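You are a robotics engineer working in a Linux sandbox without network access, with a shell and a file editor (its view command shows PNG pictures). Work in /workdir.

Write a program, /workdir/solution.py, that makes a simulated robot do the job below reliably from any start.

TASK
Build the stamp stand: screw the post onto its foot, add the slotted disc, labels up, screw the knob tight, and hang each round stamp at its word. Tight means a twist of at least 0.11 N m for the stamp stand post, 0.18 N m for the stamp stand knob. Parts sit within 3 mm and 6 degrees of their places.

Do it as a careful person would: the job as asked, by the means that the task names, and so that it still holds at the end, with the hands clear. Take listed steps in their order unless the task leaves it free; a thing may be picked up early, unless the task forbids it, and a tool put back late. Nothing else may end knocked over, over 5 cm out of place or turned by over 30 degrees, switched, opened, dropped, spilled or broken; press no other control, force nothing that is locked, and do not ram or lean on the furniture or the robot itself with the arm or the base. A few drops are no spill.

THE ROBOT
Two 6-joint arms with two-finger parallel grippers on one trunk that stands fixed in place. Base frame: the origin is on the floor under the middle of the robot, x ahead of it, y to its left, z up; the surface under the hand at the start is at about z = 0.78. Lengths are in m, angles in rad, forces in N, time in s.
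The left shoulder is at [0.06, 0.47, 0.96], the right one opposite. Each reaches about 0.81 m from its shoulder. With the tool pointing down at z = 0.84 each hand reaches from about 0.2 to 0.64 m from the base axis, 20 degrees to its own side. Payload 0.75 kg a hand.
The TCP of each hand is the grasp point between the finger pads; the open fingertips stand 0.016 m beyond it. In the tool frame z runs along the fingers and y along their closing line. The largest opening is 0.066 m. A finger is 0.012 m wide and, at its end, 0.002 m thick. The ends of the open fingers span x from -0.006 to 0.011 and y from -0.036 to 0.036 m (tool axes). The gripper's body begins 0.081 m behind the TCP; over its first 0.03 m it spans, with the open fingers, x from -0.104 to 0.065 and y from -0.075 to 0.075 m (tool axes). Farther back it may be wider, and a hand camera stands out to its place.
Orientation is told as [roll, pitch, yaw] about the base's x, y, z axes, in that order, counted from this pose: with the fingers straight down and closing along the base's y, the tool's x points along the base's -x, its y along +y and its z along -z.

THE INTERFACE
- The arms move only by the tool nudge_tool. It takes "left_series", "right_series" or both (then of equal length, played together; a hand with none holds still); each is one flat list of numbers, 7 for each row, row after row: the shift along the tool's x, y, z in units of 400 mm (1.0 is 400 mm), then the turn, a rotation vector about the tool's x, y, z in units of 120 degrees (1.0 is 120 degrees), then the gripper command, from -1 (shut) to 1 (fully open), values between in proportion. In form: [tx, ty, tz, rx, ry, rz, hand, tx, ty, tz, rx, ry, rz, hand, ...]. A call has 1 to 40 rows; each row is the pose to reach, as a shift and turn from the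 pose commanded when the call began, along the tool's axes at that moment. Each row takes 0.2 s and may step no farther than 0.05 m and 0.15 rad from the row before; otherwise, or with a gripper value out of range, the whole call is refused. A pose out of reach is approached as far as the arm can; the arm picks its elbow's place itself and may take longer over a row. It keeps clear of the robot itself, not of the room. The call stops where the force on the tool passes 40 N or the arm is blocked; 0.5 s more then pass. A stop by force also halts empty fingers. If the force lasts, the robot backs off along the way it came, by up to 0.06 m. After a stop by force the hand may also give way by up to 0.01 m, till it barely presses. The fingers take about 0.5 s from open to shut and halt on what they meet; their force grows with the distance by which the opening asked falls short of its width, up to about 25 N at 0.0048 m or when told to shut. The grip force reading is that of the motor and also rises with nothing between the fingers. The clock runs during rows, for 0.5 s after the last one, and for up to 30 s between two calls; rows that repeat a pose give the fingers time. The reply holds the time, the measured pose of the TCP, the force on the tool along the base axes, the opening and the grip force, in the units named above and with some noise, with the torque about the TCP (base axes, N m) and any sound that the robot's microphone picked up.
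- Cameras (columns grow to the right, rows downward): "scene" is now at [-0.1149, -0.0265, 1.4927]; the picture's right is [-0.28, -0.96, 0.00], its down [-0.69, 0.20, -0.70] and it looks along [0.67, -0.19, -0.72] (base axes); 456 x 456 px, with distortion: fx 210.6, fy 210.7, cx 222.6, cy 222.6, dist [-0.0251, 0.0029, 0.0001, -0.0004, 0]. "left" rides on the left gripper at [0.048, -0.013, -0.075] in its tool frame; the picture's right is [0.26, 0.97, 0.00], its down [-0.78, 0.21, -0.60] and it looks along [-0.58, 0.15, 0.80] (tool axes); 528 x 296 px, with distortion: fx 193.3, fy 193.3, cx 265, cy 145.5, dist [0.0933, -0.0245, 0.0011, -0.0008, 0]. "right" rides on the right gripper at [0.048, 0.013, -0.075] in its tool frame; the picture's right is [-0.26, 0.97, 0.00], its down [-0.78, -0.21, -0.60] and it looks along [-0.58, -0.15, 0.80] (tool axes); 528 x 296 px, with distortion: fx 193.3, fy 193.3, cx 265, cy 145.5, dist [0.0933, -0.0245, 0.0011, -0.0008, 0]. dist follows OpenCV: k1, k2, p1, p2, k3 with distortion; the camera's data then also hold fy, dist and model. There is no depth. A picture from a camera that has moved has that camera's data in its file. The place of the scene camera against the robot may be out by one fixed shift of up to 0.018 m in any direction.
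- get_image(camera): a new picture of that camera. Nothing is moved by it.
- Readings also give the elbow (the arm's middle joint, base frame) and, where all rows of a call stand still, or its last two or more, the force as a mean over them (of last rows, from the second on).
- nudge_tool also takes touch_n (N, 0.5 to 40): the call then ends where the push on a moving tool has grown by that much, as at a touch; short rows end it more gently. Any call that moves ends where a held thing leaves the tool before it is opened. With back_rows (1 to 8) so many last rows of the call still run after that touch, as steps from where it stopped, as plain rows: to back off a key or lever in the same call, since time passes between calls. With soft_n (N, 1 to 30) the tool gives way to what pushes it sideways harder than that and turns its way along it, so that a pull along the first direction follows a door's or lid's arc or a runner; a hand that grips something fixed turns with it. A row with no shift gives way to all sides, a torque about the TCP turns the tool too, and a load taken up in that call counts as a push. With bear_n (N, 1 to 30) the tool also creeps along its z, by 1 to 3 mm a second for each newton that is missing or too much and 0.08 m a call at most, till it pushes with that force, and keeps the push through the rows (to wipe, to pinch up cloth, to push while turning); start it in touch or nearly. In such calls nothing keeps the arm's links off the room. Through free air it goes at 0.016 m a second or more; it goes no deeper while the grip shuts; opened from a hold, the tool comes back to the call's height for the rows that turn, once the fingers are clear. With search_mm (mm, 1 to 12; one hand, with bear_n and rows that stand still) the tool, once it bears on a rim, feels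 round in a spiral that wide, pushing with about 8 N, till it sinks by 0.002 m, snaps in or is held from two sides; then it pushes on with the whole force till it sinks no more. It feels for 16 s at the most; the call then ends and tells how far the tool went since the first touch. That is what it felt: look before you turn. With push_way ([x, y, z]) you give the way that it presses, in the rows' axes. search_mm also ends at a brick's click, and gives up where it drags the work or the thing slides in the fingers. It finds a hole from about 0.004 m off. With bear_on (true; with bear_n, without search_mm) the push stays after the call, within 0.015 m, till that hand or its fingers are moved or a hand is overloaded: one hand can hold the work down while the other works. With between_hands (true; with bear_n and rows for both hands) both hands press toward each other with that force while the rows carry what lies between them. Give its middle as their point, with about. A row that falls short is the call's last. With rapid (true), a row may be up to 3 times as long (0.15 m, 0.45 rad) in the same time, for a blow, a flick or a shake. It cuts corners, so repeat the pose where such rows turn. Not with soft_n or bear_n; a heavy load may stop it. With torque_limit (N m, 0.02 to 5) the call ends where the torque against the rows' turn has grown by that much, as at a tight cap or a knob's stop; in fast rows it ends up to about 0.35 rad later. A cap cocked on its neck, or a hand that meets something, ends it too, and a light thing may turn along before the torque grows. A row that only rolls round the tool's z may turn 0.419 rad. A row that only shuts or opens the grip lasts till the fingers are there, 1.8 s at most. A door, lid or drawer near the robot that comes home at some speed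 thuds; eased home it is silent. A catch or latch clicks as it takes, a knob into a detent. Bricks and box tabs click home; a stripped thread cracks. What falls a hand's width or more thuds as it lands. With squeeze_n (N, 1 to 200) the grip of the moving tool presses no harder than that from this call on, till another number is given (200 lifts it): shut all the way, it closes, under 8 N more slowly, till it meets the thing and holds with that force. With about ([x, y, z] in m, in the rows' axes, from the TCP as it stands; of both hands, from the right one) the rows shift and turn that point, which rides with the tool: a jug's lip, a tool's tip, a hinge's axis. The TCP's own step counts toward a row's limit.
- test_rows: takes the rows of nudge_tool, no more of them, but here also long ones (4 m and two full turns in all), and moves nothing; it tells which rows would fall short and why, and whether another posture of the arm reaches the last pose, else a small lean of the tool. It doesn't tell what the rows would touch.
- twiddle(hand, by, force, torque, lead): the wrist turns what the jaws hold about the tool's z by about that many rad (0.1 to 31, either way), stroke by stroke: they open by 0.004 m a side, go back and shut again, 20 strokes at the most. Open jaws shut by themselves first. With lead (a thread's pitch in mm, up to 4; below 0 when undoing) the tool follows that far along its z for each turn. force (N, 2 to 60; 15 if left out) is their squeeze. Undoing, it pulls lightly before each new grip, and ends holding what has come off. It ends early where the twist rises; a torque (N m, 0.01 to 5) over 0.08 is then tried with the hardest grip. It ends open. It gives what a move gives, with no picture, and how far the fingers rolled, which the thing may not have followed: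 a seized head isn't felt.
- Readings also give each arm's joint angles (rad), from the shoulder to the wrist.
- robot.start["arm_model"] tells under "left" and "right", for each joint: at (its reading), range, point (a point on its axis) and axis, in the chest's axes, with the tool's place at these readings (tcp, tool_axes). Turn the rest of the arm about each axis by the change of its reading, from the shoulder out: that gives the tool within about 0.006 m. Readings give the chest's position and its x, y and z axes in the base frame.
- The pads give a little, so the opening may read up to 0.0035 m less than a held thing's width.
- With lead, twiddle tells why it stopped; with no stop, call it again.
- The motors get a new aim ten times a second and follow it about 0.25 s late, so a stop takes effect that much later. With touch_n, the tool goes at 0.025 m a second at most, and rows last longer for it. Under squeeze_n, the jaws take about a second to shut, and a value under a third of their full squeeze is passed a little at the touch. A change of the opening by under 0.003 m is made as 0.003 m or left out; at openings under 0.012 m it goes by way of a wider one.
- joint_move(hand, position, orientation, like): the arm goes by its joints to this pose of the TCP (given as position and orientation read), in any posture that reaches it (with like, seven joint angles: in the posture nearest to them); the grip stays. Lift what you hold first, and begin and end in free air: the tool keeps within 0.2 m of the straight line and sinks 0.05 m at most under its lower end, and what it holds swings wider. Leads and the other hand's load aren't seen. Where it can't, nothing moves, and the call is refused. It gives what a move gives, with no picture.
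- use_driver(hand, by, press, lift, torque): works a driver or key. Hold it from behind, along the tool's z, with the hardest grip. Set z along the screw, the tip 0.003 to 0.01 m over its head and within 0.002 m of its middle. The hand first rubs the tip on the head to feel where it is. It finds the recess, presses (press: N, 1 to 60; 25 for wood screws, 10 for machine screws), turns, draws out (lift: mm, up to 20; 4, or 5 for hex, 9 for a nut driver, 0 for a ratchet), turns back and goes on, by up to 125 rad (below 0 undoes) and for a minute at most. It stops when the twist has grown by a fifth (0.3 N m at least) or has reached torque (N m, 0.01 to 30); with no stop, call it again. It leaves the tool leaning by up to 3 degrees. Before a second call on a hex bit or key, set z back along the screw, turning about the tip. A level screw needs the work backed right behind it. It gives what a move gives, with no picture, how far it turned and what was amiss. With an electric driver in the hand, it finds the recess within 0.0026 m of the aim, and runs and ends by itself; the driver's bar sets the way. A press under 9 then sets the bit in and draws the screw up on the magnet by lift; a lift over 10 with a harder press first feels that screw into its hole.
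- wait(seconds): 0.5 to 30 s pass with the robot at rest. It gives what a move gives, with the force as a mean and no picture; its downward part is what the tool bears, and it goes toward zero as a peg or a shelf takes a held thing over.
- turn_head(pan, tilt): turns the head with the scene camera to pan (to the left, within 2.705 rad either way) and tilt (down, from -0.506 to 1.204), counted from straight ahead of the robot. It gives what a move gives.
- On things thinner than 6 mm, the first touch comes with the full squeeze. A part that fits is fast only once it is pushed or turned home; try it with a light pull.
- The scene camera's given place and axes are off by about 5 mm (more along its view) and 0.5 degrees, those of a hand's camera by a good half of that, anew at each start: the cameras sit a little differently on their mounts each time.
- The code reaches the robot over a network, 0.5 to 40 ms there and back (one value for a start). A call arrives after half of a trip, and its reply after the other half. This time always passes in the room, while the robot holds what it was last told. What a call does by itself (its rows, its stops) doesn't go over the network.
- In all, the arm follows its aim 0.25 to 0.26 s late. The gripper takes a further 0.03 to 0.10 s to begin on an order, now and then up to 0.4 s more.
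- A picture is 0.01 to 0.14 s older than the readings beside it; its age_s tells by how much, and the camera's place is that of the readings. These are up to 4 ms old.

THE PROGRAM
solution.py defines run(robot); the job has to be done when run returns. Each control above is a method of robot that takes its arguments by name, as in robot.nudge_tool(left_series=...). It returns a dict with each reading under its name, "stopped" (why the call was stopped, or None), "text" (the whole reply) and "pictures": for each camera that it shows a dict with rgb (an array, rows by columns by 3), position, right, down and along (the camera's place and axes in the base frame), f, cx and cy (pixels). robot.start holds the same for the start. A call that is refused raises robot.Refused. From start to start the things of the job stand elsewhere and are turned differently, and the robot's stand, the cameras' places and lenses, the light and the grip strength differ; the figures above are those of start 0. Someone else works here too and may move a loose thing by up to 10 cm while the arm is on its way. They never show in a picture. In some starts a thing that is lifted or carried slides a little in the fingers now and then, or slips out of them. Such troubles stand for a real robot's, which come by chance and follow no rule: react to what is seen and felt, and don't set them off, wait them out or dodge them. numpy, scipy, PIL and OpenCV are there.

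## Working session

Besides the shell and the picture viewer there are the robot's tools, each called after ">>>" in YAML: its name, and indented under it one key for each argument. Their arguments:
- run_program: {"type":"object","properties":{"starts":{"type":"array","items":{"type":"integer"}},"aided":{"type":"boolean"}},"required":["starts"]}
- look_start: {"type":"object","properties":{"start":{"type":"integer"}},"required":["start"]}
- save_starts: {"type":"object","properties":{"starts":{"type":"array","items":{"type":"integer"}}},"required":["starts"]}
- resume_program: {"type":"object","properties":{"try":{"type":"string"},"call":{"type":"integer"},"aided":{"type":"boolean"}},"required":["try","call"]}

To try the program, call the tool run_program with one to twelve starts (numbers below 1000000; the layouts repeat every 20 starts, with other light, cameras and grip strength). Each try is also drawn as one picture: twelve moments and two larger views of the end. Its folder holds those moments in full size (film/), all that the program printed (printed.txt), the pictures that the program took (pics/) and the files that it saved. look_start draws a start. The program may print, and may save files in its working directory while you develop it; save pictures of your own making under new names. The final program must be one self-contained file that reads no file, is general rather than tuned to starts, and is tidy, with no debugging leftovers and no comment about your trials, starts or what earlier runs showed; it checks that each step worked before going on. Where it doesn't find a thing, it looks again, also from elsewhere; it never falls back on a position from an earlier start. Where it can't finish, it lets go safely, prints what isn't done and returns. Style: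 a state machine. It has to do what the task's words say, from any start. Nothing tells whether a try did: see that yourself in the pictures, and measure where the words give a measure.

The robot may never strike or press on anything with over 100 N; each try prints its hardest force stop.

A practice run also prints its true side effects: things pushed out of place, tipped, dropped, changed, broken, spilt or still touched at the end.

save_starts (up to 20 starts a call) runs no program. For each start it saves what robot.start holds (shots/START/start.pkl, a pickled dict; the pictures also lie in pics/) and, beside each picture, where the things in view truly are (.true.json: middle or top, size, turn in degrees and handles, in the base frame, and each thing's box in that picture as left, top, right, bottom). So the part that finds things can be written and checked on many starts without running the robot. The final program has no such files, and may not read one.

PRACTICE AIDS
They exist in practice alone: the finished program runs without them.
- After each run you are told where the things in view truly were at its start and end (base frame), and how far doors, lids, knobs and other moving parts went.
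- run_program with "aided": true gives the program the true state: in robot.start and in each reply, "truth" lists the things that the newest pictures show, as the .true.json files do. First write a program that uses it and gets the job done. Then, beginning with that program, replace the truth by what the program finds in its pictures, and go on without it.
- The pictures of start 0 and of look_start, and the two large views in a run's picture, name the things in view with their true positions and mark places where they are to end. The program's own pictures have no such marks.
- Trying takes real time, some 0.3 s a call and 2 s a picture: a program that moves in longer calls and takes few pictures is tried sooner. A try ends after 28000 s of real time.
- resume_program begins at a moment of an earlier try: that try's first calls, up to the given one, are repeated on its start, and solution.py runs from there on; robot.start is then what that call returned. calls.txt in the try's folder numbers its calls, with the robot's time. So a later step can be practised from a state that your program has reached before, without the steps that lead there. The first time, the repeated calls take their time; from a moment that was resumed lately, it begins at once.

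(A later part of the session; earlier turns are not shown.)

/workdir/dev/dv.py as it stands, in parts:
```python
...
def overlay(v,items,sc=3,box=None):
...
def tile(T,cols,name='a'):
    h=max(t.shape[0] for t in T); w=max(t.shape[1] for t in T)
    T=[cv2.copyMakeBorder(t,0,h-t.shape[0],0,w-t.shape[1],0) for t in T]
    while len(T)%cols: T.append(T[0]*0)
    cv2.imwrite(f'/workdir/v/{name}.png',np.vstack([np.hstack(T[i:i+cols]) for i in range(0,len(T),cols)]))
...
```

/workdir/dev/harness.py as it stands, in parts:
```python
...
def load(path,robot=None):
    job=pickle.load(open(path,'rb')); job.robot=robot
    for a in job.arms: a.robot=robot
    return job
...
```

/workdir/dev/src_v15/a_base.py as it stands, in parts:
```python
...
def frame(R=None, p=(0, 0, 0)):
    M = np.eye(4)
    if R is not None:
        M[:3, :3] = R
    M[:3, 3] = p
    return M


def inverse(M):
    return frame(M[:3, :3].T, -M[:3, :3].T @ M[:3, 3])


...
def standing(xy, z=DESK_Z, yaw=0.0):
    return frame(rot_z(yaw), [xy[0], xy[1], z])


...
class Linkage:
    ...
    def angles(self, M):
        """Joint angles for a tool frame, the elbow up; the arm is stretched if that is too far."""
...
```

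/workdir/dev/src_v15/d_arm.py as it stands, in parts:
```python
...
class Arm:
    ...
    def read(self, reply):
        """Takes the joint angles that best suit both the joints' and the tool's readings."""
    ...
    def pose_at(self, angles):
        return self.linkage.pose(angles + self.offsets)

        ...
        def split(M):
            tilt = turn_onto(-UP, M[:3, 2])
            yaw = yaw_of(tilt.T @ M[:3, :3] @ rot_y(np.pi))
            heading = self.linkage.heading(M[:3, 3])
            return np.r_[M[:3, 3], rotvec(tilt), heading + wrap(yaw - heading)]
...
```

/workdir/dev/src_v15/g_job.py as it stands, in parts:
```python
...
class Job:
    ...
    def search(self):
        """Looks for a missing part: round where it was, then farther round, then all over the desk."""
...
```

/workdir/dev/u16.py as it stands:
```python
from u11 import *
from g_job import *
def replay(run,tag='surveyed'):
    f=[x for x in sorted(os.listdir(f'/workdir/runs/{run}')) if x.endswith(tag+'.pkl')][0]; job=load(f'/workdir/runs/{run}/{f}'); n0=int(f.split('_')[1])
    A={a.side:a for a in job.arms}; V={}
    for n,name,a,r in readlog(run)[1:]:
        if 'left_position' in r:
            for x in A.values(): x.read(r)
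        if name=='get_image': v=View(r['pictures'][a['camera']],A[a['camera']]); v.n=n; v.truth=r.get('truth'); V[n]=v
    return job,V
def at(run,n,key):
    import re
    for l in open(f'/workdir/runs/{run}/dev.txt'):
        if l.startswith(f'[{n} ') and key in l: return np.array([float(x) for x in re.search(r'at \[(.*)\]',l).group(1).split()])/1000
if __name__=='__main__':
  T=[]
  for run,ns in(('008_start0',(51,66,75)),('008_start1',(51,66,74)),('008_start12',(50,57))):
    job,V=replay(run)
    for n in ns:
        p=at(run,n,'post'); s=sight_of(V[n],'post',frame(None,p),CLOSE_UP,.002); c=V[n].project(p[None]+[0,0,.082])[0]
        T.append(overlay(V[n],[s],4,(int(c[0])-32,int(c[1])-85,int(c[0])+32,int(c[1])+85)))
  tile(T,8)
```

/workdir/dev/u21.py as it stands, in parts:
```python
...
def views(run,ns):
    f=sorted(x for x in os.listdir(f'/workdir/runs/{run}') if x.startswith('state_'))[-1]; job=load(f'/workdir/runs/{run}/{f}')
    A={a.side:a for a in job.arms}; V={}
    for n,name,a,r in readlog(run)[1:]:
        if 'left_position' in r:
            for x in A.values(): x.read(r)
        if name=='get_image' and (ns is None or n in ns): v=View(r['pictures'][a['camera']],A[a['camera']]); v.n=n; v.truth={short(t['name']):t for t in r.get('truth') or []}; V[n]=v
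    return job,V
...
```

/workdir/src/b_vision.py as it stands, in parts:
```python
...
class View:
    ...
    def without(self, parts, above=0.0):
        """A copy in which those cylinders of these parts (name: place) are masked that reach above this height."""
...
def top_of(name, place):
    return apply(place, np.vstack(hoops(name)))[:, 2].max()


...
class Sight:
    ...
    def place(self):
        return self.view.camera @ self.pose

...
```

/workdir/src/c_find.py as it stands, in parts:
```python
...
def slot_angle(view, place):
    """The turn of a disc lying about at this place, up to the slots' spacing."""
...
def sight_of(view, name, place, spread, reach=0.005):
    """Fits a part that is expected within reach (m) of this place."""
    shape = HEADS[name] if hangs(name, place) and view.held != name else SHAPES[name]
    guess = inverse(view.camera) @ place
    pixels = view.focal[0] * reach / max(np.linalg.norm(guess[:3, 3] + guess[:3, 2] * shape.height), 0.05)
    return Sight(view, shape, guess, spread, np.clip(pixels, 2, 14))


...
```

View /workdir/v/a.png

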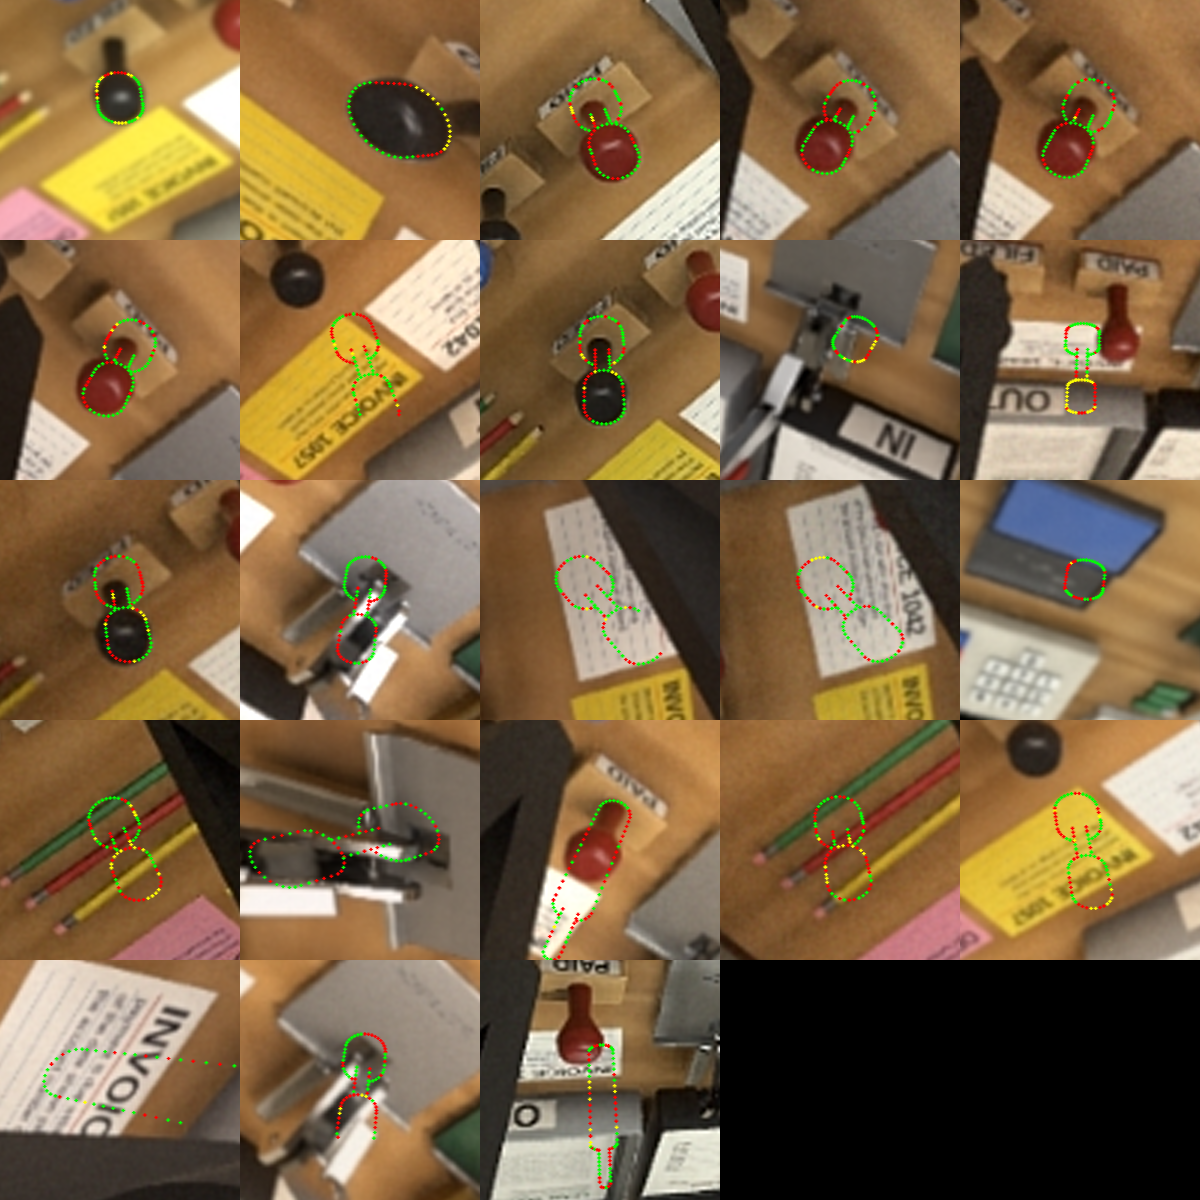

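```bash
cd /workdir/dev; grep -n -A12 'PLACE_DISC' ../runs/015_start40/dev.txt | head -24 | cut -c1-200; cat > m8.py <<'E'
from u21 import *
run='015_start40'; job,V=views(run,(245,247))
j=load(f'/workdir/runs/{run}/state_0243_PLACE_DISC.pkl'); T=[]
for n,v in V.items():
    e=j.places['disc']; others={k:p for k,p in j.places.items() if k!='disc'}
    w=v.without(others,above=top_of('disc',e)-0.01); s=sight_of(v,'disc',e,CLOSE_UP,.005); print(n,s.count,s.support,s.outline,s.shown)
    im=overlay(v,[s],2); m=cv2.resize(w.clear,None,fx=2,fy=2)[...,None]; T.append((im*(0.5+0.5*m)).astype(np.uint8))
tile(T,1)
E
rm -f ../v/a.png; python3 m8.py
```

```text
80:[243 534] == PLACE_DISC
81-[243 534] take disc 0 0
82-[245 541] locate disc sup 0.98/0.99 n 91 d [ 1.  -0.9 -0.3  3.8 -3.  -2.6] at [ 341.6 -491.7  779.7]
83-[247 544] locate disc sup 0.21/0.21 n 8 d [  -0.6    0.4   -0.    -0.1    0.1 -118.4] at [ 340.9 -491.5  779.7]
84-[247 544] TROUBLE the disc is not where it was
85-[247 544] == RECOVER
86-[251 552] == SEARCH
87-[259 571] stand by knob 0 False knob [305, 129, 789] y-114 t0
88-[259 571] stand by disc 0 False disc [351, -490, 790] y-37 t0
89-[259 571] stand by foot 0.72528654 [ 0.32 -0.17  0.78] foot [333, -169, 797] y91 t0
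90-[259 571] == SEARCH
91-[268 600] on stand disc 0 disc [351, -490, 790] y-37 t0
92-[268 600] refind disc 0.83196676 [[ 0.    0.    1.  ]
--
94:[268 600] == PLACE_DISC
95-[268 600] take disc 0 0
96-[270 608] locate disc sup 0.99/0.99 n 90 d [ 0.6 -1.1 -0.4  4.5  1.1 -0.9] at [ 341.1 -491.7  779.6]
97-[272 610] locate disc sup 0.00/0.00 n 0 d [-0.  0. -0.  0.  0. -0.] at [ 341.1 -491.7  779.6]
98-[273 612] grip disc [-0.43  0.35  0.03 -3.22 -0.14  0.11] disc [351, -490, 790] y-37 t0
99-[277 620] held disc sup 0.94/0.98 n 100 d [ 0.3  0.   0.3  3.6 -1.6 -5.6] at [ 323.9 -173.   926. ]
100-[285 632] glide 2 [-0.07  0.13 -1.21]
101-[285 632] over disc disc [332, -169, 931] y16 t0; post [333, -169, 860] y-78 t0
102-[286 634] short [ 0.11 -0.05  0.63] [2.3, 3.8, -1.7] disc [332, -170, 926] y16 t0; post [333, -169, 860] y-78 t0
103-[287 637] short [ 0.59 -0.22  3.56] [-2.7, -0.3, 1.1] disc [333, -170, 897] y17 t0; post [333, -169, 860] y-78 t0
245 125 0.98887765 0.992 0.5530973451327433
247 101 0.99199593 0.9943461 0.46543778801843316
```

View /workdir/v/a.png

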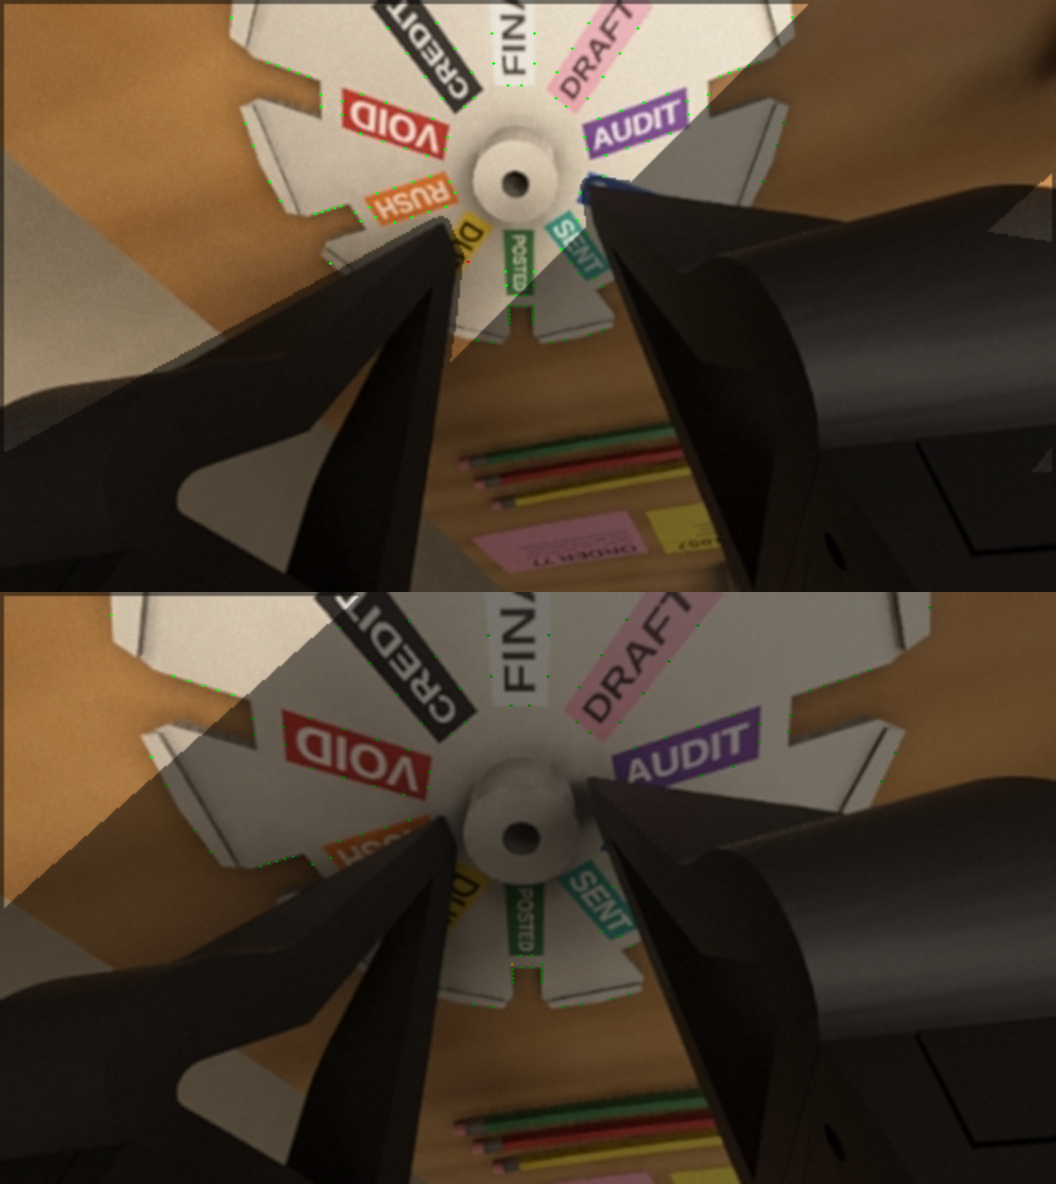

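```bash
cd /workdir/runs; for r in 015_start40 015_start43 015_start47 015_start50 015_start52; do echo "#### $r"; grep -E 'over |short|rests|placed|TROUBLE' $r/dev.txt | sed -E 's/ y-?[0-9]+//g; s/  +/ /g' | cut -c1-150; done
```

```text
#### 015_start40
[167 416] over post post [334, -170, 874] t0; foot [334, -170, 797] t0
[168 418] short [0.58 0.14 0.74] [3.2, 3.0, 0.5] post [334, -171, 868] t0; foot [334, -170, 797] t0
[169 420] short [0.1 0.45 4.18] [-2.4, -2.7, 6.2] post [333, -170, 865] t0; foot [333, -170, 797] t0
[170 420] rests [ -0.13 0.11 0.05 -3.36 4.09 987.28]
[174 424] placed post [333, -170, 865] t0; foot [333, -170, 797] t0
[247 544] TROUBLE the disc is not where it was
[285 632] over disc disc [332, -169, 931] t0; post [333, -169, 860] t0
[286 634] short [ 0.11 -0.05 0.63] [2.3, 3.8, -1.7] disc [332, -170, 926] t0; post [333, -169, 860] t0
[287 637] short [ 0.59 -0.22 3.56] [-2.7, -0.3, 1.1] disc [333, -170, 897] t0; post [333, -169, 860] t0
[288 637] rests [ 0.28 -0.59 -0.86 0.9 0.51 -245.13]
[292 641] placed disc [333, -170, 897] t0; post [333, -169, 860] t0
[335 720] over knob knob [333, -169, 929] t1; disc [333, -170, 897] t0
[336 721] short [-0.75 -0.33 1.15] [0.0, 0.7, 2.9] knob [333, -169, 924] t0; disc [333, -170, 897] t0
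[337 723] short [-0.5 -0.18 5.4 ] [-4.3, -3.4, 10.1] knob [333, -169, 924] t0; disc [333, -170, 897] t0
[338 723] rests [ 0.12 0.43 0.96 3.02 -18.89 245.61]
[342 727] placed knob [333, -169, 924] t0; disc [333, -170, 897] t0
#### 015_start43
[61 132] over post post [363, -154, 874] t1; foot [364, -153, 797] t0
[62 134] short [2.49 1.08 4.81] [-0.1, -0.6, 3.3] post [366, -153, 872] t1; foot [364, -153, 797] t0
[66 139] over post post [364, -153, 874] t1; foot [364, -153, 797] t0
[67 140] short [0.84 1.78 4.34] [-0.6, 0.6, 1.0] post [364, -152, 872] t1; foot [364, -153, 797] t0
[71 146] over post post [362, -153, 875] t2; foot [364, -153, 797] t0
[72 148] short [1.34 0.51 3.98] [0.2, -1.7, 0.3] post [363, -153, 871] t1; foot [364, -153, 797] t0
[76 153] over post post [362, -156, 874] t2; foot [364, -153, 797] t0
[77 155] short [0.36 0.16 0.15] [1.1, 0.2, -0.4] post [362, -155, 867] t2; foot [364, -153, 797] t0
[78 156] short [2.51 1.1 4.2 ] [1.6, 1.4, 2.8] post [364, -154, 865] t0; foot [364, -154, 797] t0
[79 156] rests [ 0.35 -0.83 0.66 -0.58 -5.61 737.34]
[83 161] placed post [364, -154, 865] t0; foot [364, -154, 797] t0
[161 297] over disc disc [362, -138, 930] t0; post [360, -138, 860] t0
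[162 298] short [1.29 1.16 1.99] [3.5, 4.1, 2.3] disc [363, -137, 928] t4; post [360, -138, 860] t0
[163 302] short [ 4.07 5.92 23.27] [2.0, 3.4, 18.9] disc [365, -133, 924] t36; post [360, -138, 860] t0
[167 311] over disc disc [361, -139, 938] t40; post [360, -138, 860] t0
[168 312] short [0.12 0.24 2.06] [3.3, 3.0, -0.3] disc [362, -140, 934] t39; post [360, -138, 860] t0
[169 315] short [ 2.67 5.54 22.89] [-2.5, -0.4, 14.5] disc [365, -134, 923] t36; post [360, -138, 860] t0
[176 330] over disc disc [360, -139, 939] t39; post [360, -138, 860] t0
[177 331] short [0.38 0.36 1.88] [1.3, -0.1, -2.4] disc [360, -138, 934] t39; post [360, -138, 860] t0
[178 334] short [ 4.5 4.77 22.7 ] [2.2, 1.5, 19.2] disc [364, -133, 923] t36; post [360, -138, 860] t0
[185 349] over disc disc [360, -141, 939] t39; post [360, -138, 860] t0
[186 350] short [0.78 0.99 2.71] [3.7, 3.6, -0.4] disc [361, -140, 934] t39; post [360, -138, 860] t0
[186 350] TROUBLE the disc does not go onto the stud
[228 452] over disc disc [360, -137, 931] t0; post [360, -138, 860] t0
[229 453] short [-0.18 -0.16 -0.62] [3.1, 2.3, -1.4] disc [360, -137, 925] t0; post [360, -138, 860] t0
[230 456] short [-0.04 -0.37 3.3 ] [3.4, 2.3, 8.8] disc [360, -137, 897] t0; post [360, -138, 860] t0
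[231 456] rests [ -0.28 -0.23 -1.18 0.87 -0.27 -59.93]
[235 460] placed disc [360, -137, 897] t0; post [360, -138, 860] t0
[270 533] over knob knob [359, -138, 929] t0; disc [360, -137, 897] t0
[271 534] short [-0.16 -0.31 0.62] [-5.1, -6.2, -6.8] knob [360, -138, 924] t0; disc [360, -137, 897] t0
[272 536] short [0.38 0.07 4.98] [2.2, 0.5, 7.2] knob [361, -137, 924] t0; disc [361, -137, 897] t0
[273 536] rests [ -0.81 -0.49 1.07 0.76 113.9 87.67]
[284 554] over knob knob [360, -139, 930] t2; disc [360, -137, 897] t0
[285 556] short [-0.68 0.03 1.22] [-3.9, -3.1, -2.7] knob [360, -138, 925] t2; disc [360, -137, 897] t0
[286 557] short [-0.12 0.19 4.72] [-0.9, -0.1, 5.1] knob [360, -138, 924] t0; disc [361, -137, 897] t0
[287 557] rests [ 0.82 -0.25 0.2 9.21 -28.61 89.23]
[291 561] placed knob [360, -138, 924] t0; disc [361, -137, 897] t0
#### 015_start47
[82 196] over post post [451, -173, 872] t1; foot [453, -173, 797] t0
[83 197] short [ 0.17 -0.35 0.97] [0.5, -0.1, -0.9] post [452, -174, 870] t2; foot [453, -173, 797] t0
[84 199] short [ 1.19 -0.06 2.17] [8.6, 6.0, 0.7] post [453, -173, 865] t0; foot [453, -173, 797] t0
[85 199] rests [ 0.56 0.11 -2.66 2.37 11.32 693.01]
[89 204] placed post [453, -173, 865] t0; foot [453, -173, 797] t0
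[176 347] over disc disc [451, -172, 930] t1; post [452, -171, 860] t0
[177 348] short [2.01 1.13 3.54] [4.4, 2.8, -0.2] disc [454, -170, 928] t0; post [452, -171, 860] t0
[184 358] over disc disc [453, -172, 930] t0; post [452, -171, 860] t0
[185 359] short [ 0.85 -0.13 3.17] [2.2, 0.1, 1.6] disc [454, -171, 928] t0; post [452, -171, 860] t0
[198 378] over disc disc [452, -169, 930] t1; post [452, -171, 860] t0
[199 379] short [1.51 0.97 3.37] [-0.8, -0.3, -1.1] disc [452, -169, 928] t0; post [452, -171, 860] t0
[212 398] over disc disc [451, -172, 932] t0; post [452, -171, 860] t0
[213 400] short [ 0.43 0.2 -1.1 ] [2.4, 3.3, -2.9] disc [451, -172, 924] t0; post [452, -171, 860] t0
[214 403] short [0.68 0.42 3.7 ] [-1.5, 0.2, 1.2] disc [451, -172, 897] t0; post [452, -171, 860] t0
[215 403] rests [ -0.22 -0.52 -0.75 0.12 -4.32 399.83]
[219 407] placed disc [451, -172, 897] t0; post [452, -171, 860] t0
[247 468] over knob knob [451, -172, 931] t0; disc [451, -172, 897] t0
[248 471] short [0.39 0.7 0.52] [2.7, 2.4, 2.2] knob [452, -171, 924] t0; disc [451, -172, 897] t0
[249 473] short [0.07 0.56 5.41] [-1.5, -1.1, -0.5] knob [452, -171, 924] t0; disc [451, -172, 897] t0
[250 473] rests [ 0.94 0.21 0.79 -0.92 -19.79 -395.93]
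[254 477] placed knob [452, -171, 924] t0; disc [451, -172, 897] t0
#### 015_start50
[58 126] over post post [356, -238, 874] t2; foot [358, -237, 797] t0
[59 128] short [0.71 0.16 0.2 ] [3.6, 1.6, -0.3] post [356, -238, 868] t2; foot [358, -237, 797] t0
[60 130] short [2.15 1.44 3.97] [2.2, 2.2, 2.7] post [358, -237, 865] t0; foot [358, -237, 797] t0
[61 130] rests [ 2.65 1.5 -0.2 -1.41 -7.36 658.41]
[65 134] placed post [358, -237, 865] t0; foot [358, -237, 797] t0
[142 262] over disc disc [356, -237, 929] t0; post [357, -236, 860] t0
[143 264] short [0.33 0.16 0.48] [-1.7, -0.7, -3.7] disc [357, -236, 924] t0; post [357, -236, 860] t0
[144 266] short [1.17 0.73 3.71] [0.7, -0.9, 3.8] disc [357, -237, 897] t0; post [357, -236, 860] t0
[145 266] rests [ 0.38 -0.14 0.21 -1.27 1.29 249.53]
[149 271] placed disc [356, -236, 897] t0; post [357, -236, 860] t0
[162 295] over knob knob [356, -237, 930] t1; disc [356, -236, 897] t0
[163 297] short [ 0.57 -0.11 0.95] [2.5, -0.2, 1.4] knob [357, -236, 924] t0; disc [356, -236, 897] t0
[164 298] short [ 0.87 -0.22 5.33] [-1.3, -2.2, 8.1] knob [357, -236, 924] t0; disc [357, -236, 897] t0
[165 298] rests [ 0.42 -0.88 1.03 -4.6 -15.77 -242.49]
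[169 303] placed knob [357, -237, 924] t0; disc [356, -237, 897] t0
#### 015_start52
[57 146] over post post [366, -201, 874] t0; foot [366, -201, 797] t0
[58 148] short [ 0.5 -0.24 0.65] [1.9, -0.1, 0.2] post [367, -201, 868] t0; foot [366, -201, 797] t0
[59 150] short [0.3 0.31 4.38] [-5.5, -4.6, 3.1] post [366, -201, 865] t0; foot [366, -201, 797] t0
[60 150] rests [ 0.21 0.09 -0.05 -1.12 3.24 695.46]
[64 154] placed post [366, -201, 865] t0; foot [366, -201, 797] t0
[136 278] over disc disc [366, -200, 931] t0; post [366, -201, 860] t0
[137 280] short [-0.09 -0. -0.43] [0.3, 0.4, -1.5] disc [366, -201, 924] t0; post [366, -201, 860] t0
[138 283] short [1.03 0.74 4.44] [0.3, 0.3, 7.5] disc [367, -200, 897] t0; post [366, -201, 860] t0
[139 283] rests [ 1.29 -0.14 0.08 1.97 1.25 -128.72]
[143 287] placed disc [367, -200, 897] t0; post [366, -201, 860] t0
[174 353] over knob knob [366, -201, 930] t1; disc [367, -200, 897] t0
[175 355] short [-0.25 -0.28 1.03] [-0.6, -0.6, 3.1] knob [367, -201, 924] t0; disc [367, -200, 897] t0
[176 356] short [-0.2 -0.25 5.44] [-5.1, -3.4, 6.7] knob [367, -201, 924] t0; disc [367, -200, 897] t0
[177 356] rests [ -0.41 -0.19 1.31 -0.2 -16.38 126.26]
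[181 361] placed knob [366, -201, 924] t0; disc [367, -200, 897] t0
```

```bash
cd /workdir/runs; for r in 015_start40 015_start43 015_start47 015_start50 015_start52; do echo "#### $r"; grep -E 'tighten|stroke' $r/dev.txt | awk '{ if ($3=="tighten") printf "%.2f ", $4; else printf "\n  stroke %s %s roll %.2f tw %.2f | ", $4,$5,$6,$7 }' | awk '/True/||/\| 0|\| -/{print}'; echo; done; cat ../dev/u29.py
```

```text
#### 015_start40
  stroke 0.2 True roll 0.89 tw -0.19 | 0.22 0.20 
  stroke 0.2 True roll 2.68 tw -0.15 | 0.30 0.43 

#### 015_start43
  stroke 0.41 True roll 1.12 tw -0.25 | 0.14 0.23 
  stroke 0.2 True roll -2.46 tw -0.19 | 0.22 0.31 

#### 015_start47
  stroke 0.2 True roll 0.58 tw -0.21 | 0.18 0.24 
  stroke 0.41 True roll 2.55 tw -0.22 | 0.21 0.37 

#### 015_start50
  stroke 0.2 True roll 0.89 tw -0.13 | 0.20 0.18 
  stroke 0.2 True roll -2.24 tw -0.24 | 0.31 0.48 

#### 015_start52
  stroke 0.2 True roll 1.07 tw -0.19 | 0.19 0.21 
  stroke 0.2 True roll -2.45 tw -0.21 | 0.22 0.39 

from u21 import *
run=sys.argv[1]; lo,hi=int(sys.argv[2]),int(sys.argv[3])
f=sorted(x for x in os.listdir(f'/workdir/runs/{run}') if x.startswith('state_'))[-1]; job=load(f'/workdir/runs/{run}/{f}'); a=job.arm
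print((a.errors*1000).round(1))
for n,name,k,r in readlog(run)[1:]:
    if lo<=n<=hi and 'left_position' in r:
        a.read(r); T={short(t['name']):t for t in r.get('truth') or []}; s=np.array(k.get('right_series',[0]*7)).reshape(-1,7)
        print(n,name[:5],len(s),(s[-1,:3]*400).round(1),(a.pose[:3,3]*1000).round(1),(a.pose[:2,2]*1000).round(0),'roll %.2f op %.1f'%(a.angles[5],a.opening*1000),r['right_ft_force'],[(np.array(T[x]['centre'][:2])*1000).astype(int).tolist() for x in('foot','post') if x in T])
```

```bash
cd /workdir/dev; grep -E 'stroke|== ' ../runs/015_start43/dev.txt | sed -n 3,16p | cut -c1-170; python3 u29.py 015_start43 86 125 | cut -c1-150; grep -E 'stroke' ../runs/015_start52/dev.txt | head -6| cut -c1-170; python3 u29.py 015_start52 68 90 | cut -c1-150
```

```text
[83 161] == SCREW_POST
[91 179] stroke 0.41 False 2.69 0.02 [-2.9, -0.3, 0.2] post [363, -152, 864] y-64 t0; foot [363, -152, 797] y-114 t0; disc [362, -456, 790] y-32 t0
[101 197] stroke 0.41 False 2.683 0.03 [-2.2, 0.8, 0.1] post [362, -149, 863] y-15 t0; foot [362, -149, 797] y-117 t0; disc [362, -456, 790] y-32 t0
[111 215] stroke 0.41 False 2.702 0 [-1.0, 3.3, 0.3] post [361, -145, 862] y33 t0; foot [361, -144, 797] y-122 t0; disc [362, -456, 790] y-32 t0
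[122 235] stroke 0.41 False 2.7 -0.01 [-2.5, 2.0, 0.6] post [358, -143, 862] y82 t1; foot [358, -141, 798] y-125 t1; disc [362, -456, 790] y-32 t0
[131 252] stroke 0.41 True 1.124 -0.25 [2.2, 2.1, 2.4] post [360, -138, 860] y-139 t0; foot [360, -138, 797] y-138 t0; disc [362, -456, 790] y-32 t0
[151 275] == PLACE_DISC
[186 350] == RECOVER
[201 380] == SEARCH
[209 400] == SEARCH
[218 429] == PLACE_DISC
[235 460] == PLACE_KNOB
[291 561] == SCREW_KNOB
[298 577] stroke 0.41 False 2.69 0.03 [0.5, 1.3, -0.3] knob [361, -135, 923] y-119 t1; foot [362, -132, 798] y-147 t1; disc [362, -134, 898] y17 t1
[-2.3 10.8  0.1  1.3 17.1 37.3  0.7  1.4 -6.   1.  -6.9 -0.   0.9  4.2  5.1 -1.  -6.1  2.5]
86 nudge 7 [ 3.2 -3.1 39.5] [ 362.5 -152.4  885. ] [2. 2.] roll -2.74 op 31.0 [4.1, 4.2, 0.8] [[364, -154], [364, -154]]
88 nudge 3 [-0.3  0.7 -1.5] [ 362.6 -152.5  886.8] [ 1. -1.] roll -2.73 op 31.0 [4.2, 3.8, -0.3] [[364, -154], [364, -154]]
89 nudge 1 [0. 0. 0.] [ 362.6 -152.5  886.8] [ 0. -1.] roll -2.74 op 19.1 [1.2, 1.7, -0.2] [[364, -154], [364, -154]]
90 nudge 1 [-0.2  0.1  4. ] [ 362.7 -152.5  886.7] [ 1. -0.] roll -2.74 op 19.1 [1.8, 2.6, 5.4] [[364, -154], [364, -154]]
91 nudge 14 [0. 0. 0.] [ 360.9 -150.5  886. ] [1. 8.] roll 2.69 op 19.1 [-2.9, -0.3, 0.2] [[363, -152], [363, -152]]
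92 nudge 1 [ 0.1  0.1 -3. ] [ 360.7 -150.5  886. ] [0. 7.] roll 2.69 op 19.1 [-0.9, 2.3, -0.1] [[363, -152], [363, -152]]
93 nudge 1 [0. 0. 0.] [ 360.9 -152.1  885.9] [ 1. -1.] roll 2.70 op 31.0 [-1.4, -1.3, -1.9] [[362, -153], [362, -153]]
94 nudge 14 [0. 0. 0.] [ 361.9 -153.   886.6] [-0. -0.] roll -2.69 op 31.0 [-1.5, -1.4, -0.7] [[362, -153], [362, -153]]
95 nudge 5 [-0.1  0.  -1.1] [ 362.3 -152.7  886.9] [1. 1.] roll -2.74 op 31.0 [0.4, 1.6, -1.3] [[362, -153], [362, -153]]
97 nudge 3 [-0.6 -1.9  0.7] [ 360.1 -152.3  887. ] [-4. -2.] roll -2.74 op 31.0 [-4.1, -5.8, -2.6] [[362, -153], [362, -153]]
98 nudge 3 [ 0.7 -0.5  0.2] [ 360.7 -151.3  886.3] [-4.  1.] roll -2.74 op 31.0 [-3.5, -3.6, -2.3] [[362, -153], [362, -153]]
99 nudge 1 [0. 0. 0.] [ 360.8 -151.4  886.4] [-4.  1.] roll -2.74 op 19.1 [-3.8, -2.2, -0.6] [[362, -153], [362, -153]]
100 nudge 1 [-0.2  0.1  4. ] [ 360.9 -151.4  886.4] [-4.  1.] roll -2.74 op 19.1 [0.2, -0.5, 4.4] [[362, -153], [362, -153]]
101 nudge 14 [0. 0. 0.] [ 359.3 -147.6  885.3] [ 0. 14.] roll 2.68 op 19.1 [-2.2, 0.8, 0.1] [[362, -149], [362, -149]]
102 nudge 1 [ 0.1  0.  -3. ] [ 359.2 -147.7  885.3] [-0. 13.] roll 2.69 op 19.1 [-3.2, -1.3, -0.1] [[361, -149], [361, -149]]
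103 nudge 1 [0. 0. 0.] [ 360.2 -149.6  885.7] [2. 6.] roll 2.70 op 31.0 [-0.3, 0.5, -1.6] [[361, -149], [361, -149]]
104 nudge 14 [0. 0. 0.] [ 360.4 -150.7  885.7] [0. 3.] roll -2.69 op 31.0 [0.1, -0.8, -1.5] [[361, -149], [361, -149]]
105 nudge 5 [ 0.3  0.7 -1.1] [ 361.4 -150.5  886.1] [1. 3.] roll -2.74 op 31.0 [-0.3, 0.7, -1.4] [[361, -149], [361, -149]]
107 nudge 3 [-0.5 -3.8  0.7] [ 358.9 -149.3  885.3] [-5. -3.] roll -2.74 op 31.0 [-4.0, -4.8, -2.7] [[361, -149], [361, -149]]
108 nudge 3 [ 1.2  0.1 -0.1] [ 360.6 -148.1  885.7] [ 2. -0.] roll -2.74 op 31.0 [0.4, 1.6, -0.3] [[361, -149], [361, -149]]
109 nudge 1 [0. 0. 0.] [ 360.4 -147.8  885.8] [2. 0.] roll -2.74 op 18.9 [-2.6, -1.6, -0.4] [[361, -149], [361, -149]]
110 nudge 1 [-0.2  0.1  4. ] [ 360.5 -147.7  885.8] [2. 1.] roll -2.74 op 18.9 [1.1, 0.4, 2.6] [[361, -149], [361, -149]]
111 nudge 14 [0. 0. 0.] [ 358.7 -142.6  884.8] [ 8. 15.] roll 2.70 op 18.9 [-1.0, 3.3, 0.3] [[361, -144], [361, -145]]
112 nudge 1 [ 0.2  0.1 -3. ] [ 357.4 -144.4  884.7] [-1.  7.] roll 2.70 op 18.9 [-3.4, -0.2, -0.6] [[359, -147], [359, -147]]
113 nudge 1 [0. 0. 0.] [ 359.6 -146.6  884.6] [1. 5.] roll 2.70 op 31.0 [0.8, 1.3, 0.3] [[359, -147], [359, -147]]
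114 nudge 14 [0. 0. 0.] [ 360.  -147.1  884.9] [2. 3.] roll -2.69 op 31.0 [-1.3, 0.2, -1.2] [[359, -147], [359, -147]]
115 nudge 5 [-0.1  0.7 -1. ] [ 361.2 -147.4  888.5] [6. 6.] roll -2.74 op 31.0 [-0.9, -0.6, -0.9] [[359, -147], [359, -147]]
117 nudge 4 [-1.5 -3.7  0.2] [ 358.3 -146.5  884.4] [-2. -5.] roll -2.74 op 31.0 [0.7, 1.0, -0.9] [[359, -147], [359, -147]]
118 nudge 3 [ 0.5 -0.1 -0.5] [ 358.8 -145.6  884.6] [ 1. -1.] roll -2.74 op 31.0 [1.7, 2.8, -0.3] [[359, -147], [359, -147]]
119 nudge 3 [-0.   0.3 -0.5] [ 358.6 -145.4  886.1] [2. 1.] roll -2.74 op 31.0 [-0.1, -0.4, -2.6] [[359, -147], [359, -147]]
120 nudge 1 [0. 0. 0.] [ 358.6 -145.3  886.3] [2. 2.] roll -2.74 op 19.1 [-1.1, 0.7, 0.2] [[359, -147], [359, -147]]
121 nudge 1 [-0.2  0.1  4. ] [ 358.7 -145.2  886.2] [2. 3.] roll -2.74 op 19.1 [1.6, 0.8, 3.5] [[359, -147], [359, -147]]
122 nudge 14 [0. 0. 0.] [ 356.2 -140.2  886. ] [ 5. 17.] roll 2.70 op 19.1 [-2.5, 2.0, 0.6] [[358, -141], [358, -143]]
123 nudge 1 [ 0.1  0.1 -3. ] [ 355.6 -140.6  885.7] [ 3. 13.] roll 2.70 op 19.1 [-1.9, 1.1, -0.2] [[358, -142], [357, -143]]
124 nudge 1 [0. 0. 0.] [ 357.8 -144.2  886.1] [5. 4.] roll 2.70 op 31.0 [0.0, 0.6, -1.8] [[358, -141], [358, -141]]
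125 nudge 14 [0. 0. 0.] [ 358.  -145.1  886.3] [3. 2.] roll -2.69 op 31.0 [-0.2, -1.1, -0.1] [[358, -141], [358, -141]]
[72 171] stroke 0.41 False 2.691 0.09 [2.3, 1.2, 2.3] post [366, -201, 864] y-54 t0; foot [366, -201, 797] y107 t0; disc [363, -493, 790] y-138 t0
[82 187] stroke 0.41 False 2.688 0 [-0.6, -1.1, 0.7] post [366, -201, 863] y-2 t0; foot [366, -201, 797] y108 t0; disc [363, -493, 790] y-138 t0
[91 201] stroke 0.41 False 2.69 0.07 [0.5, 0.2, 1.6] post [366, -201, 862] y50 t0; foot [366, -201, 797] y108 t0; disc [363, -493, 790] y-138 t0
[100 222] stroke 0.2 False 2.688 0.05 [1.8, 1.3, 4.9] post [366, -201, 861] y101 t0; foot [366, -201, 797] y108 t0; disc [363, -493, 790] y-138 t0
[108 237] stroke 0.2 True 1.075 -0.19 [-3.4, -3.1, -1.0] post [366, -201, 860] y-118 t0; foot [366, -201, 797] y108 t0; disc [363, -493, 790] y-138 t0
[188 376] stroke 0.41 False 2.677 0.05 [1.4, 0.8, 1.6] knob [366, -200, 923] y113 t0; foot [366, -200, 797] y107 t0; disc [367, -200, 897] y-93 t0
[ 15.5   6.   -2.6 -38.5   5.4 -15.8  -0.8   1.2  -1.   -4.1  -7.1   0.    1.3  -2.9  -1.5   2.   -0.5   7. ]
69 nudge 3 [-0.4  1.3 -0.1] [ 364.4 -200.4  887.9] [1. 1.] roll -2.69 op 31.0 [2.2, 1.4, -1.0] [[366, -201], [366, -201]]
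70 nudge 1 [0. 0. 0.] [ 364.3 -200.4  887.9] [1. 1.] roll -2.69 op 18.8 [0.9, 0.6, 0.2] [[366, -201], [366, -201]]
71 nudge 1 [-0.   0.2  4. ] [ 364.3 -200.4  887.9] [1. 1.] roll -2.69 op 18.8 [0.1, -1.2, 0.7] [[366, -201], [366, -201]]
72 nudge 14 [0. 0. 0.] [ 364.3 -200.3  886.8] [3. 3.] roll 2.69 op 18.8 [2.3, 1.2, 2.3] [[366, -201], [366, -201]]
73 nudge 1 [ 0.1 -0.1 -3. ] [ 364.3 -200.3  886.8] [4. 3.] roll 2.70 op 18.8 [0.9, 1.7, -0.5] [[366, -201], [366, -201]]
74 nudge 1 [0. 0. 0.] [ 363.6 -200.6  887.1] [0. 1.] roll 2.70 op 31.0 [-2.4, -1.6, -1.9] [[366, -201], [366, -201]]
75 nudge 14 [0. 0. 0.] [ 363.3 -200.3  887.5] [-1.  2.] roll -2.69 op 31.0 [0.6, 0.5, 1.0] [[366, -201], [366, -201]]
76 nudge 3 [ 0.1  0.6 -1. ] [ 363.7 -201.8  887.4] [-4. -1.] roll -2.69 op 31.0 [-3.3, -1.9, -2.2] [[366, -201], [366, -201]]
78 nudge 3 [ 0.8 -1.6  0.8] [ 364.9 -199.3  889. ] [3. 1.] roll -2.69 op 31.0 [-1.4, -0.8, 0.2] [[366, -201], [366, -201]]
79 nudge 3 [-0.  -0.1  0.4] [ 364.  -199.7  887. ] [-0.  5.] roll -2.69 op 31.0 [-2.8, -1.6, -2.5] [[366, -201], [366, -201]]
80 nudge 1 [0. 0. 0.] [ 364.4 -200.3  886.8] [-0.  4.] roll -2.69 op 18.8 [1.4, 0.7, 0.8] [[366, -201], [366, -201]]
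81 nudge 1 [-0.   0.2  4. ] [ 364.6 -200.3  886.7] [3. 6.] roll -2.69 op 18.8 [2.0, -0.3, 10.1] [[366, -201], [366, -201]]
82 nudge 14 [0. 0. 0.] [ 364.2 -200.5  885.8] [6. 5.] roll 2.69 op 18.8 [-0.6, -1.1, 0.7] [[366, -201], [366, -201]]
83 nudge 1 [ 0.2 -0.1 -3. ] [ 364.3 -200.6  885.8] [6. 5.] roll 2.70 op 18.8 [0.6, -0.6, 0.6] [[366, -201], [366, -201]]
84 nudge 1 [0. 0. 0.] [ 363.9 -200.8  886.3] [3. 3.] roll 2.70 op 30.7 [-3.6, -3.1, -2.0] [[366, -201], [366, -201]]
85 nudge 14 [0. 0. 0.] [ 363.9 -200.3  886.7] [2. 4.] roll -2.69 op 30.7 [-1.3, -1.2, -0.7] [[366, -201], [366, -201]]
86 nudge 3 [-0.9  0.9 -1. ] [ 363.9 -200.3  887.8] [1. 1.] roll -2.69 op 30.7 [-1.2, -1.5, -0.9] [[366, -201], [366, -201]]
88 nudge 3 [ 0.6 -0.2  1.7] [ 364.3 -199.9  885.3] [2. 1.] roll -2.69 op 30.7 [1.9, 2.2, 0.1] [[366, -201], [366, -201]]
89 nudge 1 [0. 0. 0.] [ 364.6 -200.3  885.2] [3. 1.] roll -2.69 op 18.8 [4.3, 2.7, 3.5] [[366, -201], [366, -201]]
90 nudge 1 [-0.   0.2  4. ] [ 364.7 -200.3  885.2] [7. 4.] roll -2.69 op 18.8 [0.1, 0.0, 5.6] [[366, -201], [366, -201]]
```

```bash
cd /workdir/dev; cat > m9.py <<'E'
"tilt of the post as seen at the turning grips, and the foot's walk"
from u21 import *
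import re
for run in [r for r in sorted(os.listdir('/workdir/runs')) if r[:3]>='014' and os.path.exists(f'/workdir/runs/{r}/film.png')]:
    L=open(f'/workdir/runs/{run}/dev.txt').read().split('\n'); st=None; todo=[]; walk=collections.defaultdict(list)
    for l in L:
        if '== ' in l: st=l.split()[-1]
        if st and st.startswith('SCREW') and ' locate ' in l and l.split()[3] in('post','knob') and ' at ' in l: todo.append((int(l[1:].split()[0]),l.split()[3],np.array([float(x) for x in re.search(r'at \[(.*)\]',l).group(1).split()])/1000))
        if ' stroke ' in l: walk[st].append([int(x) for x in re.search(r'foot \[(.*?)\]',l).group(1).split(',')[:2]])
    job,V=views(run,[t[0] for t in todo]); out=collections.defaultdict(list)
    for n,name,p in todo:
        v=V[n]; pl=frame(None,p); s=sight_of(v,name,pl,[.005,.005,.002,.03,.03,.05],.002)
        if name=='post': b=sight_of(v.without({'post':pl}),'foot',standing(p[:2]),[.005,.005,.002,.03,.03,.05],.003)
        else: b=sight_of(v.without({'knob':pl}),'disc',standing(p[:2],0.8865,slot_angle(v,standing(p[:2],0.8865))),[.005,.005,.002,.03,.03,.05],.003)
        tool=v.arm.pose_at(v.angles); T=inverse(tool)
        out[name].append((*(s.place[:2,2]*1000),*(b.place[:2,2]*1000),*((s.place[:2,3]+s.place[:2,2]*.08*(name=='post')-b.place[:2,3])*1000),b.support*100,v.angles[5]*10))
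    for name,o in out.items():
        o=np.array(o); w=np.array(walk['SCREW_'+name.upper()]); k=o[:,7]<-20
        print(run,name,'own tilt',np.median(o[k,:2],0).round(),'base tilt',np.median(o[k,2:4],0).round(),'+-',o[k,2:4].std(0).round(),'off',np.median(o[k,4:6],0).round(1),'sup',np.median(o[k,6]).round(),'walk',w[-1]-w[0],len(w))
E
python3 m9.py
```

```text
014_start15 post own tilt [-3. -0.] base tilt [ -1. -14.] +- [ 4. 15.] off [-0.3 -0.2] sup 83.0 walk [0 2] 5
014_start15 knob own tilt [-0. -0.] base tilt [ 5. -1.] +- [1. 2.] off [-0.2  0.2] sup 97.0 walk [-1  2] 7
014_start22 post own tilt [ 1. -2.] base tilt [-1. -2.] +- [ 3. 12.] off [ 0.4 -0.3] sup 78.0 walk [-2  2] 5
014_start22 knob own tilt [-3.  1.] base tilt [ 3. -1.] +- [1. 0.] off [-0.2 -0.4] sup 83.0 walk [0 1] 8
014_start25 post own tilt [ 0. -3.] base tilt [ -7. -19.] +- [4. 3.] off [ 0.1 -0.2] sup 84.0 walk [-1  1] 5
014_start25 knob own tilt [-3.  3.] base tilt [ 4. -5.] +- [1. 2.] off [-0.6  0.2] sup 84.0 walk [0 0] 7
014_start31 post own tilt [ 2. -5.] base tilt [ 3. -6.] +- [ 5. 16.] off [ 0.4 -0.5] sup 84.0 walk [0 0] 5
014_start31 knob own tilt [-8. -2.] base tilt [ 5. -4.] +- [0. 0.] off [-0.3 -0.6] sup 70.0 walk [0 0] 8
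014_start6 post own tilt [-3.  1.] base tilt [ 3. -4.] +- [3. 5.] off [-0.1  0.2] sup 89.0 walk [0 2] 5
014_start6 knob own tilt [-1.  1.] base tilt [4. 3.] +- [1. 1.] off [-0.6 -0. ] sup 97.0 walk [-2  3] 7
015_start40 post own tilt [-1.  0.] base tilt [  1. -10.] +- [4. 6.] off [-0.1  0.1] sup 87.0 walk [0 1] 5
015_start40 knob own tilt [-11.   4.] base tilt [3. 3.] +- [1. 1.] off [-0.2  0.4] sup 96.0 walk [-1  1] 7
015_start43 post own tilt [3. 2.] base tilt [-4.  0.] +- [7. 7.] off [0.5 0.2] sup 84.0 walk [-3 14] 5
015_start43 knob own tilt [-15.   7.] base tilt [5. 3.] +- [1. 0.] off [-0.1 -0.2] sup 85.0 walk [-2 12] 8
015_start47 post own tilt [-2. -3.] base tilt [-0. -5.] +- [3. 7.] off [-0.3 -0.3] sup 72.0 walk [0 1] 5
015_start47 knob own tilt [-3.  3.] base tilt [ 3. -1.] +- [1. 1.] off [0.3 0.5] sup 74.0 walk [ 0 -1] 7
015_start50 post own tilt [ 1. -2.] base tilt [-3. -3.] +- [ 6. 11.] off [ 0.4 -0.3] sup 77.0 walk [-1  1] 5
015_start50 knob own tilt [-0.  1.] base tilt [ 5. -1.] +- [1. 1.] off [ 0.5 -0.2] sup 82.0 walk [0 1] 8
015_start52 post own tilt [ 2. -2.] base tilt [ 1. -6.] +- [2. 1.] off [ 0.3 -0.3] sup 90.0 walk [0 0] 5
015_start52 knob own tilt [3. 3.] base tilt [ 5. -2.] +- [1. 0.] off [-0.4 -0.5] sup 94.0 walk [0 1] 8
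```

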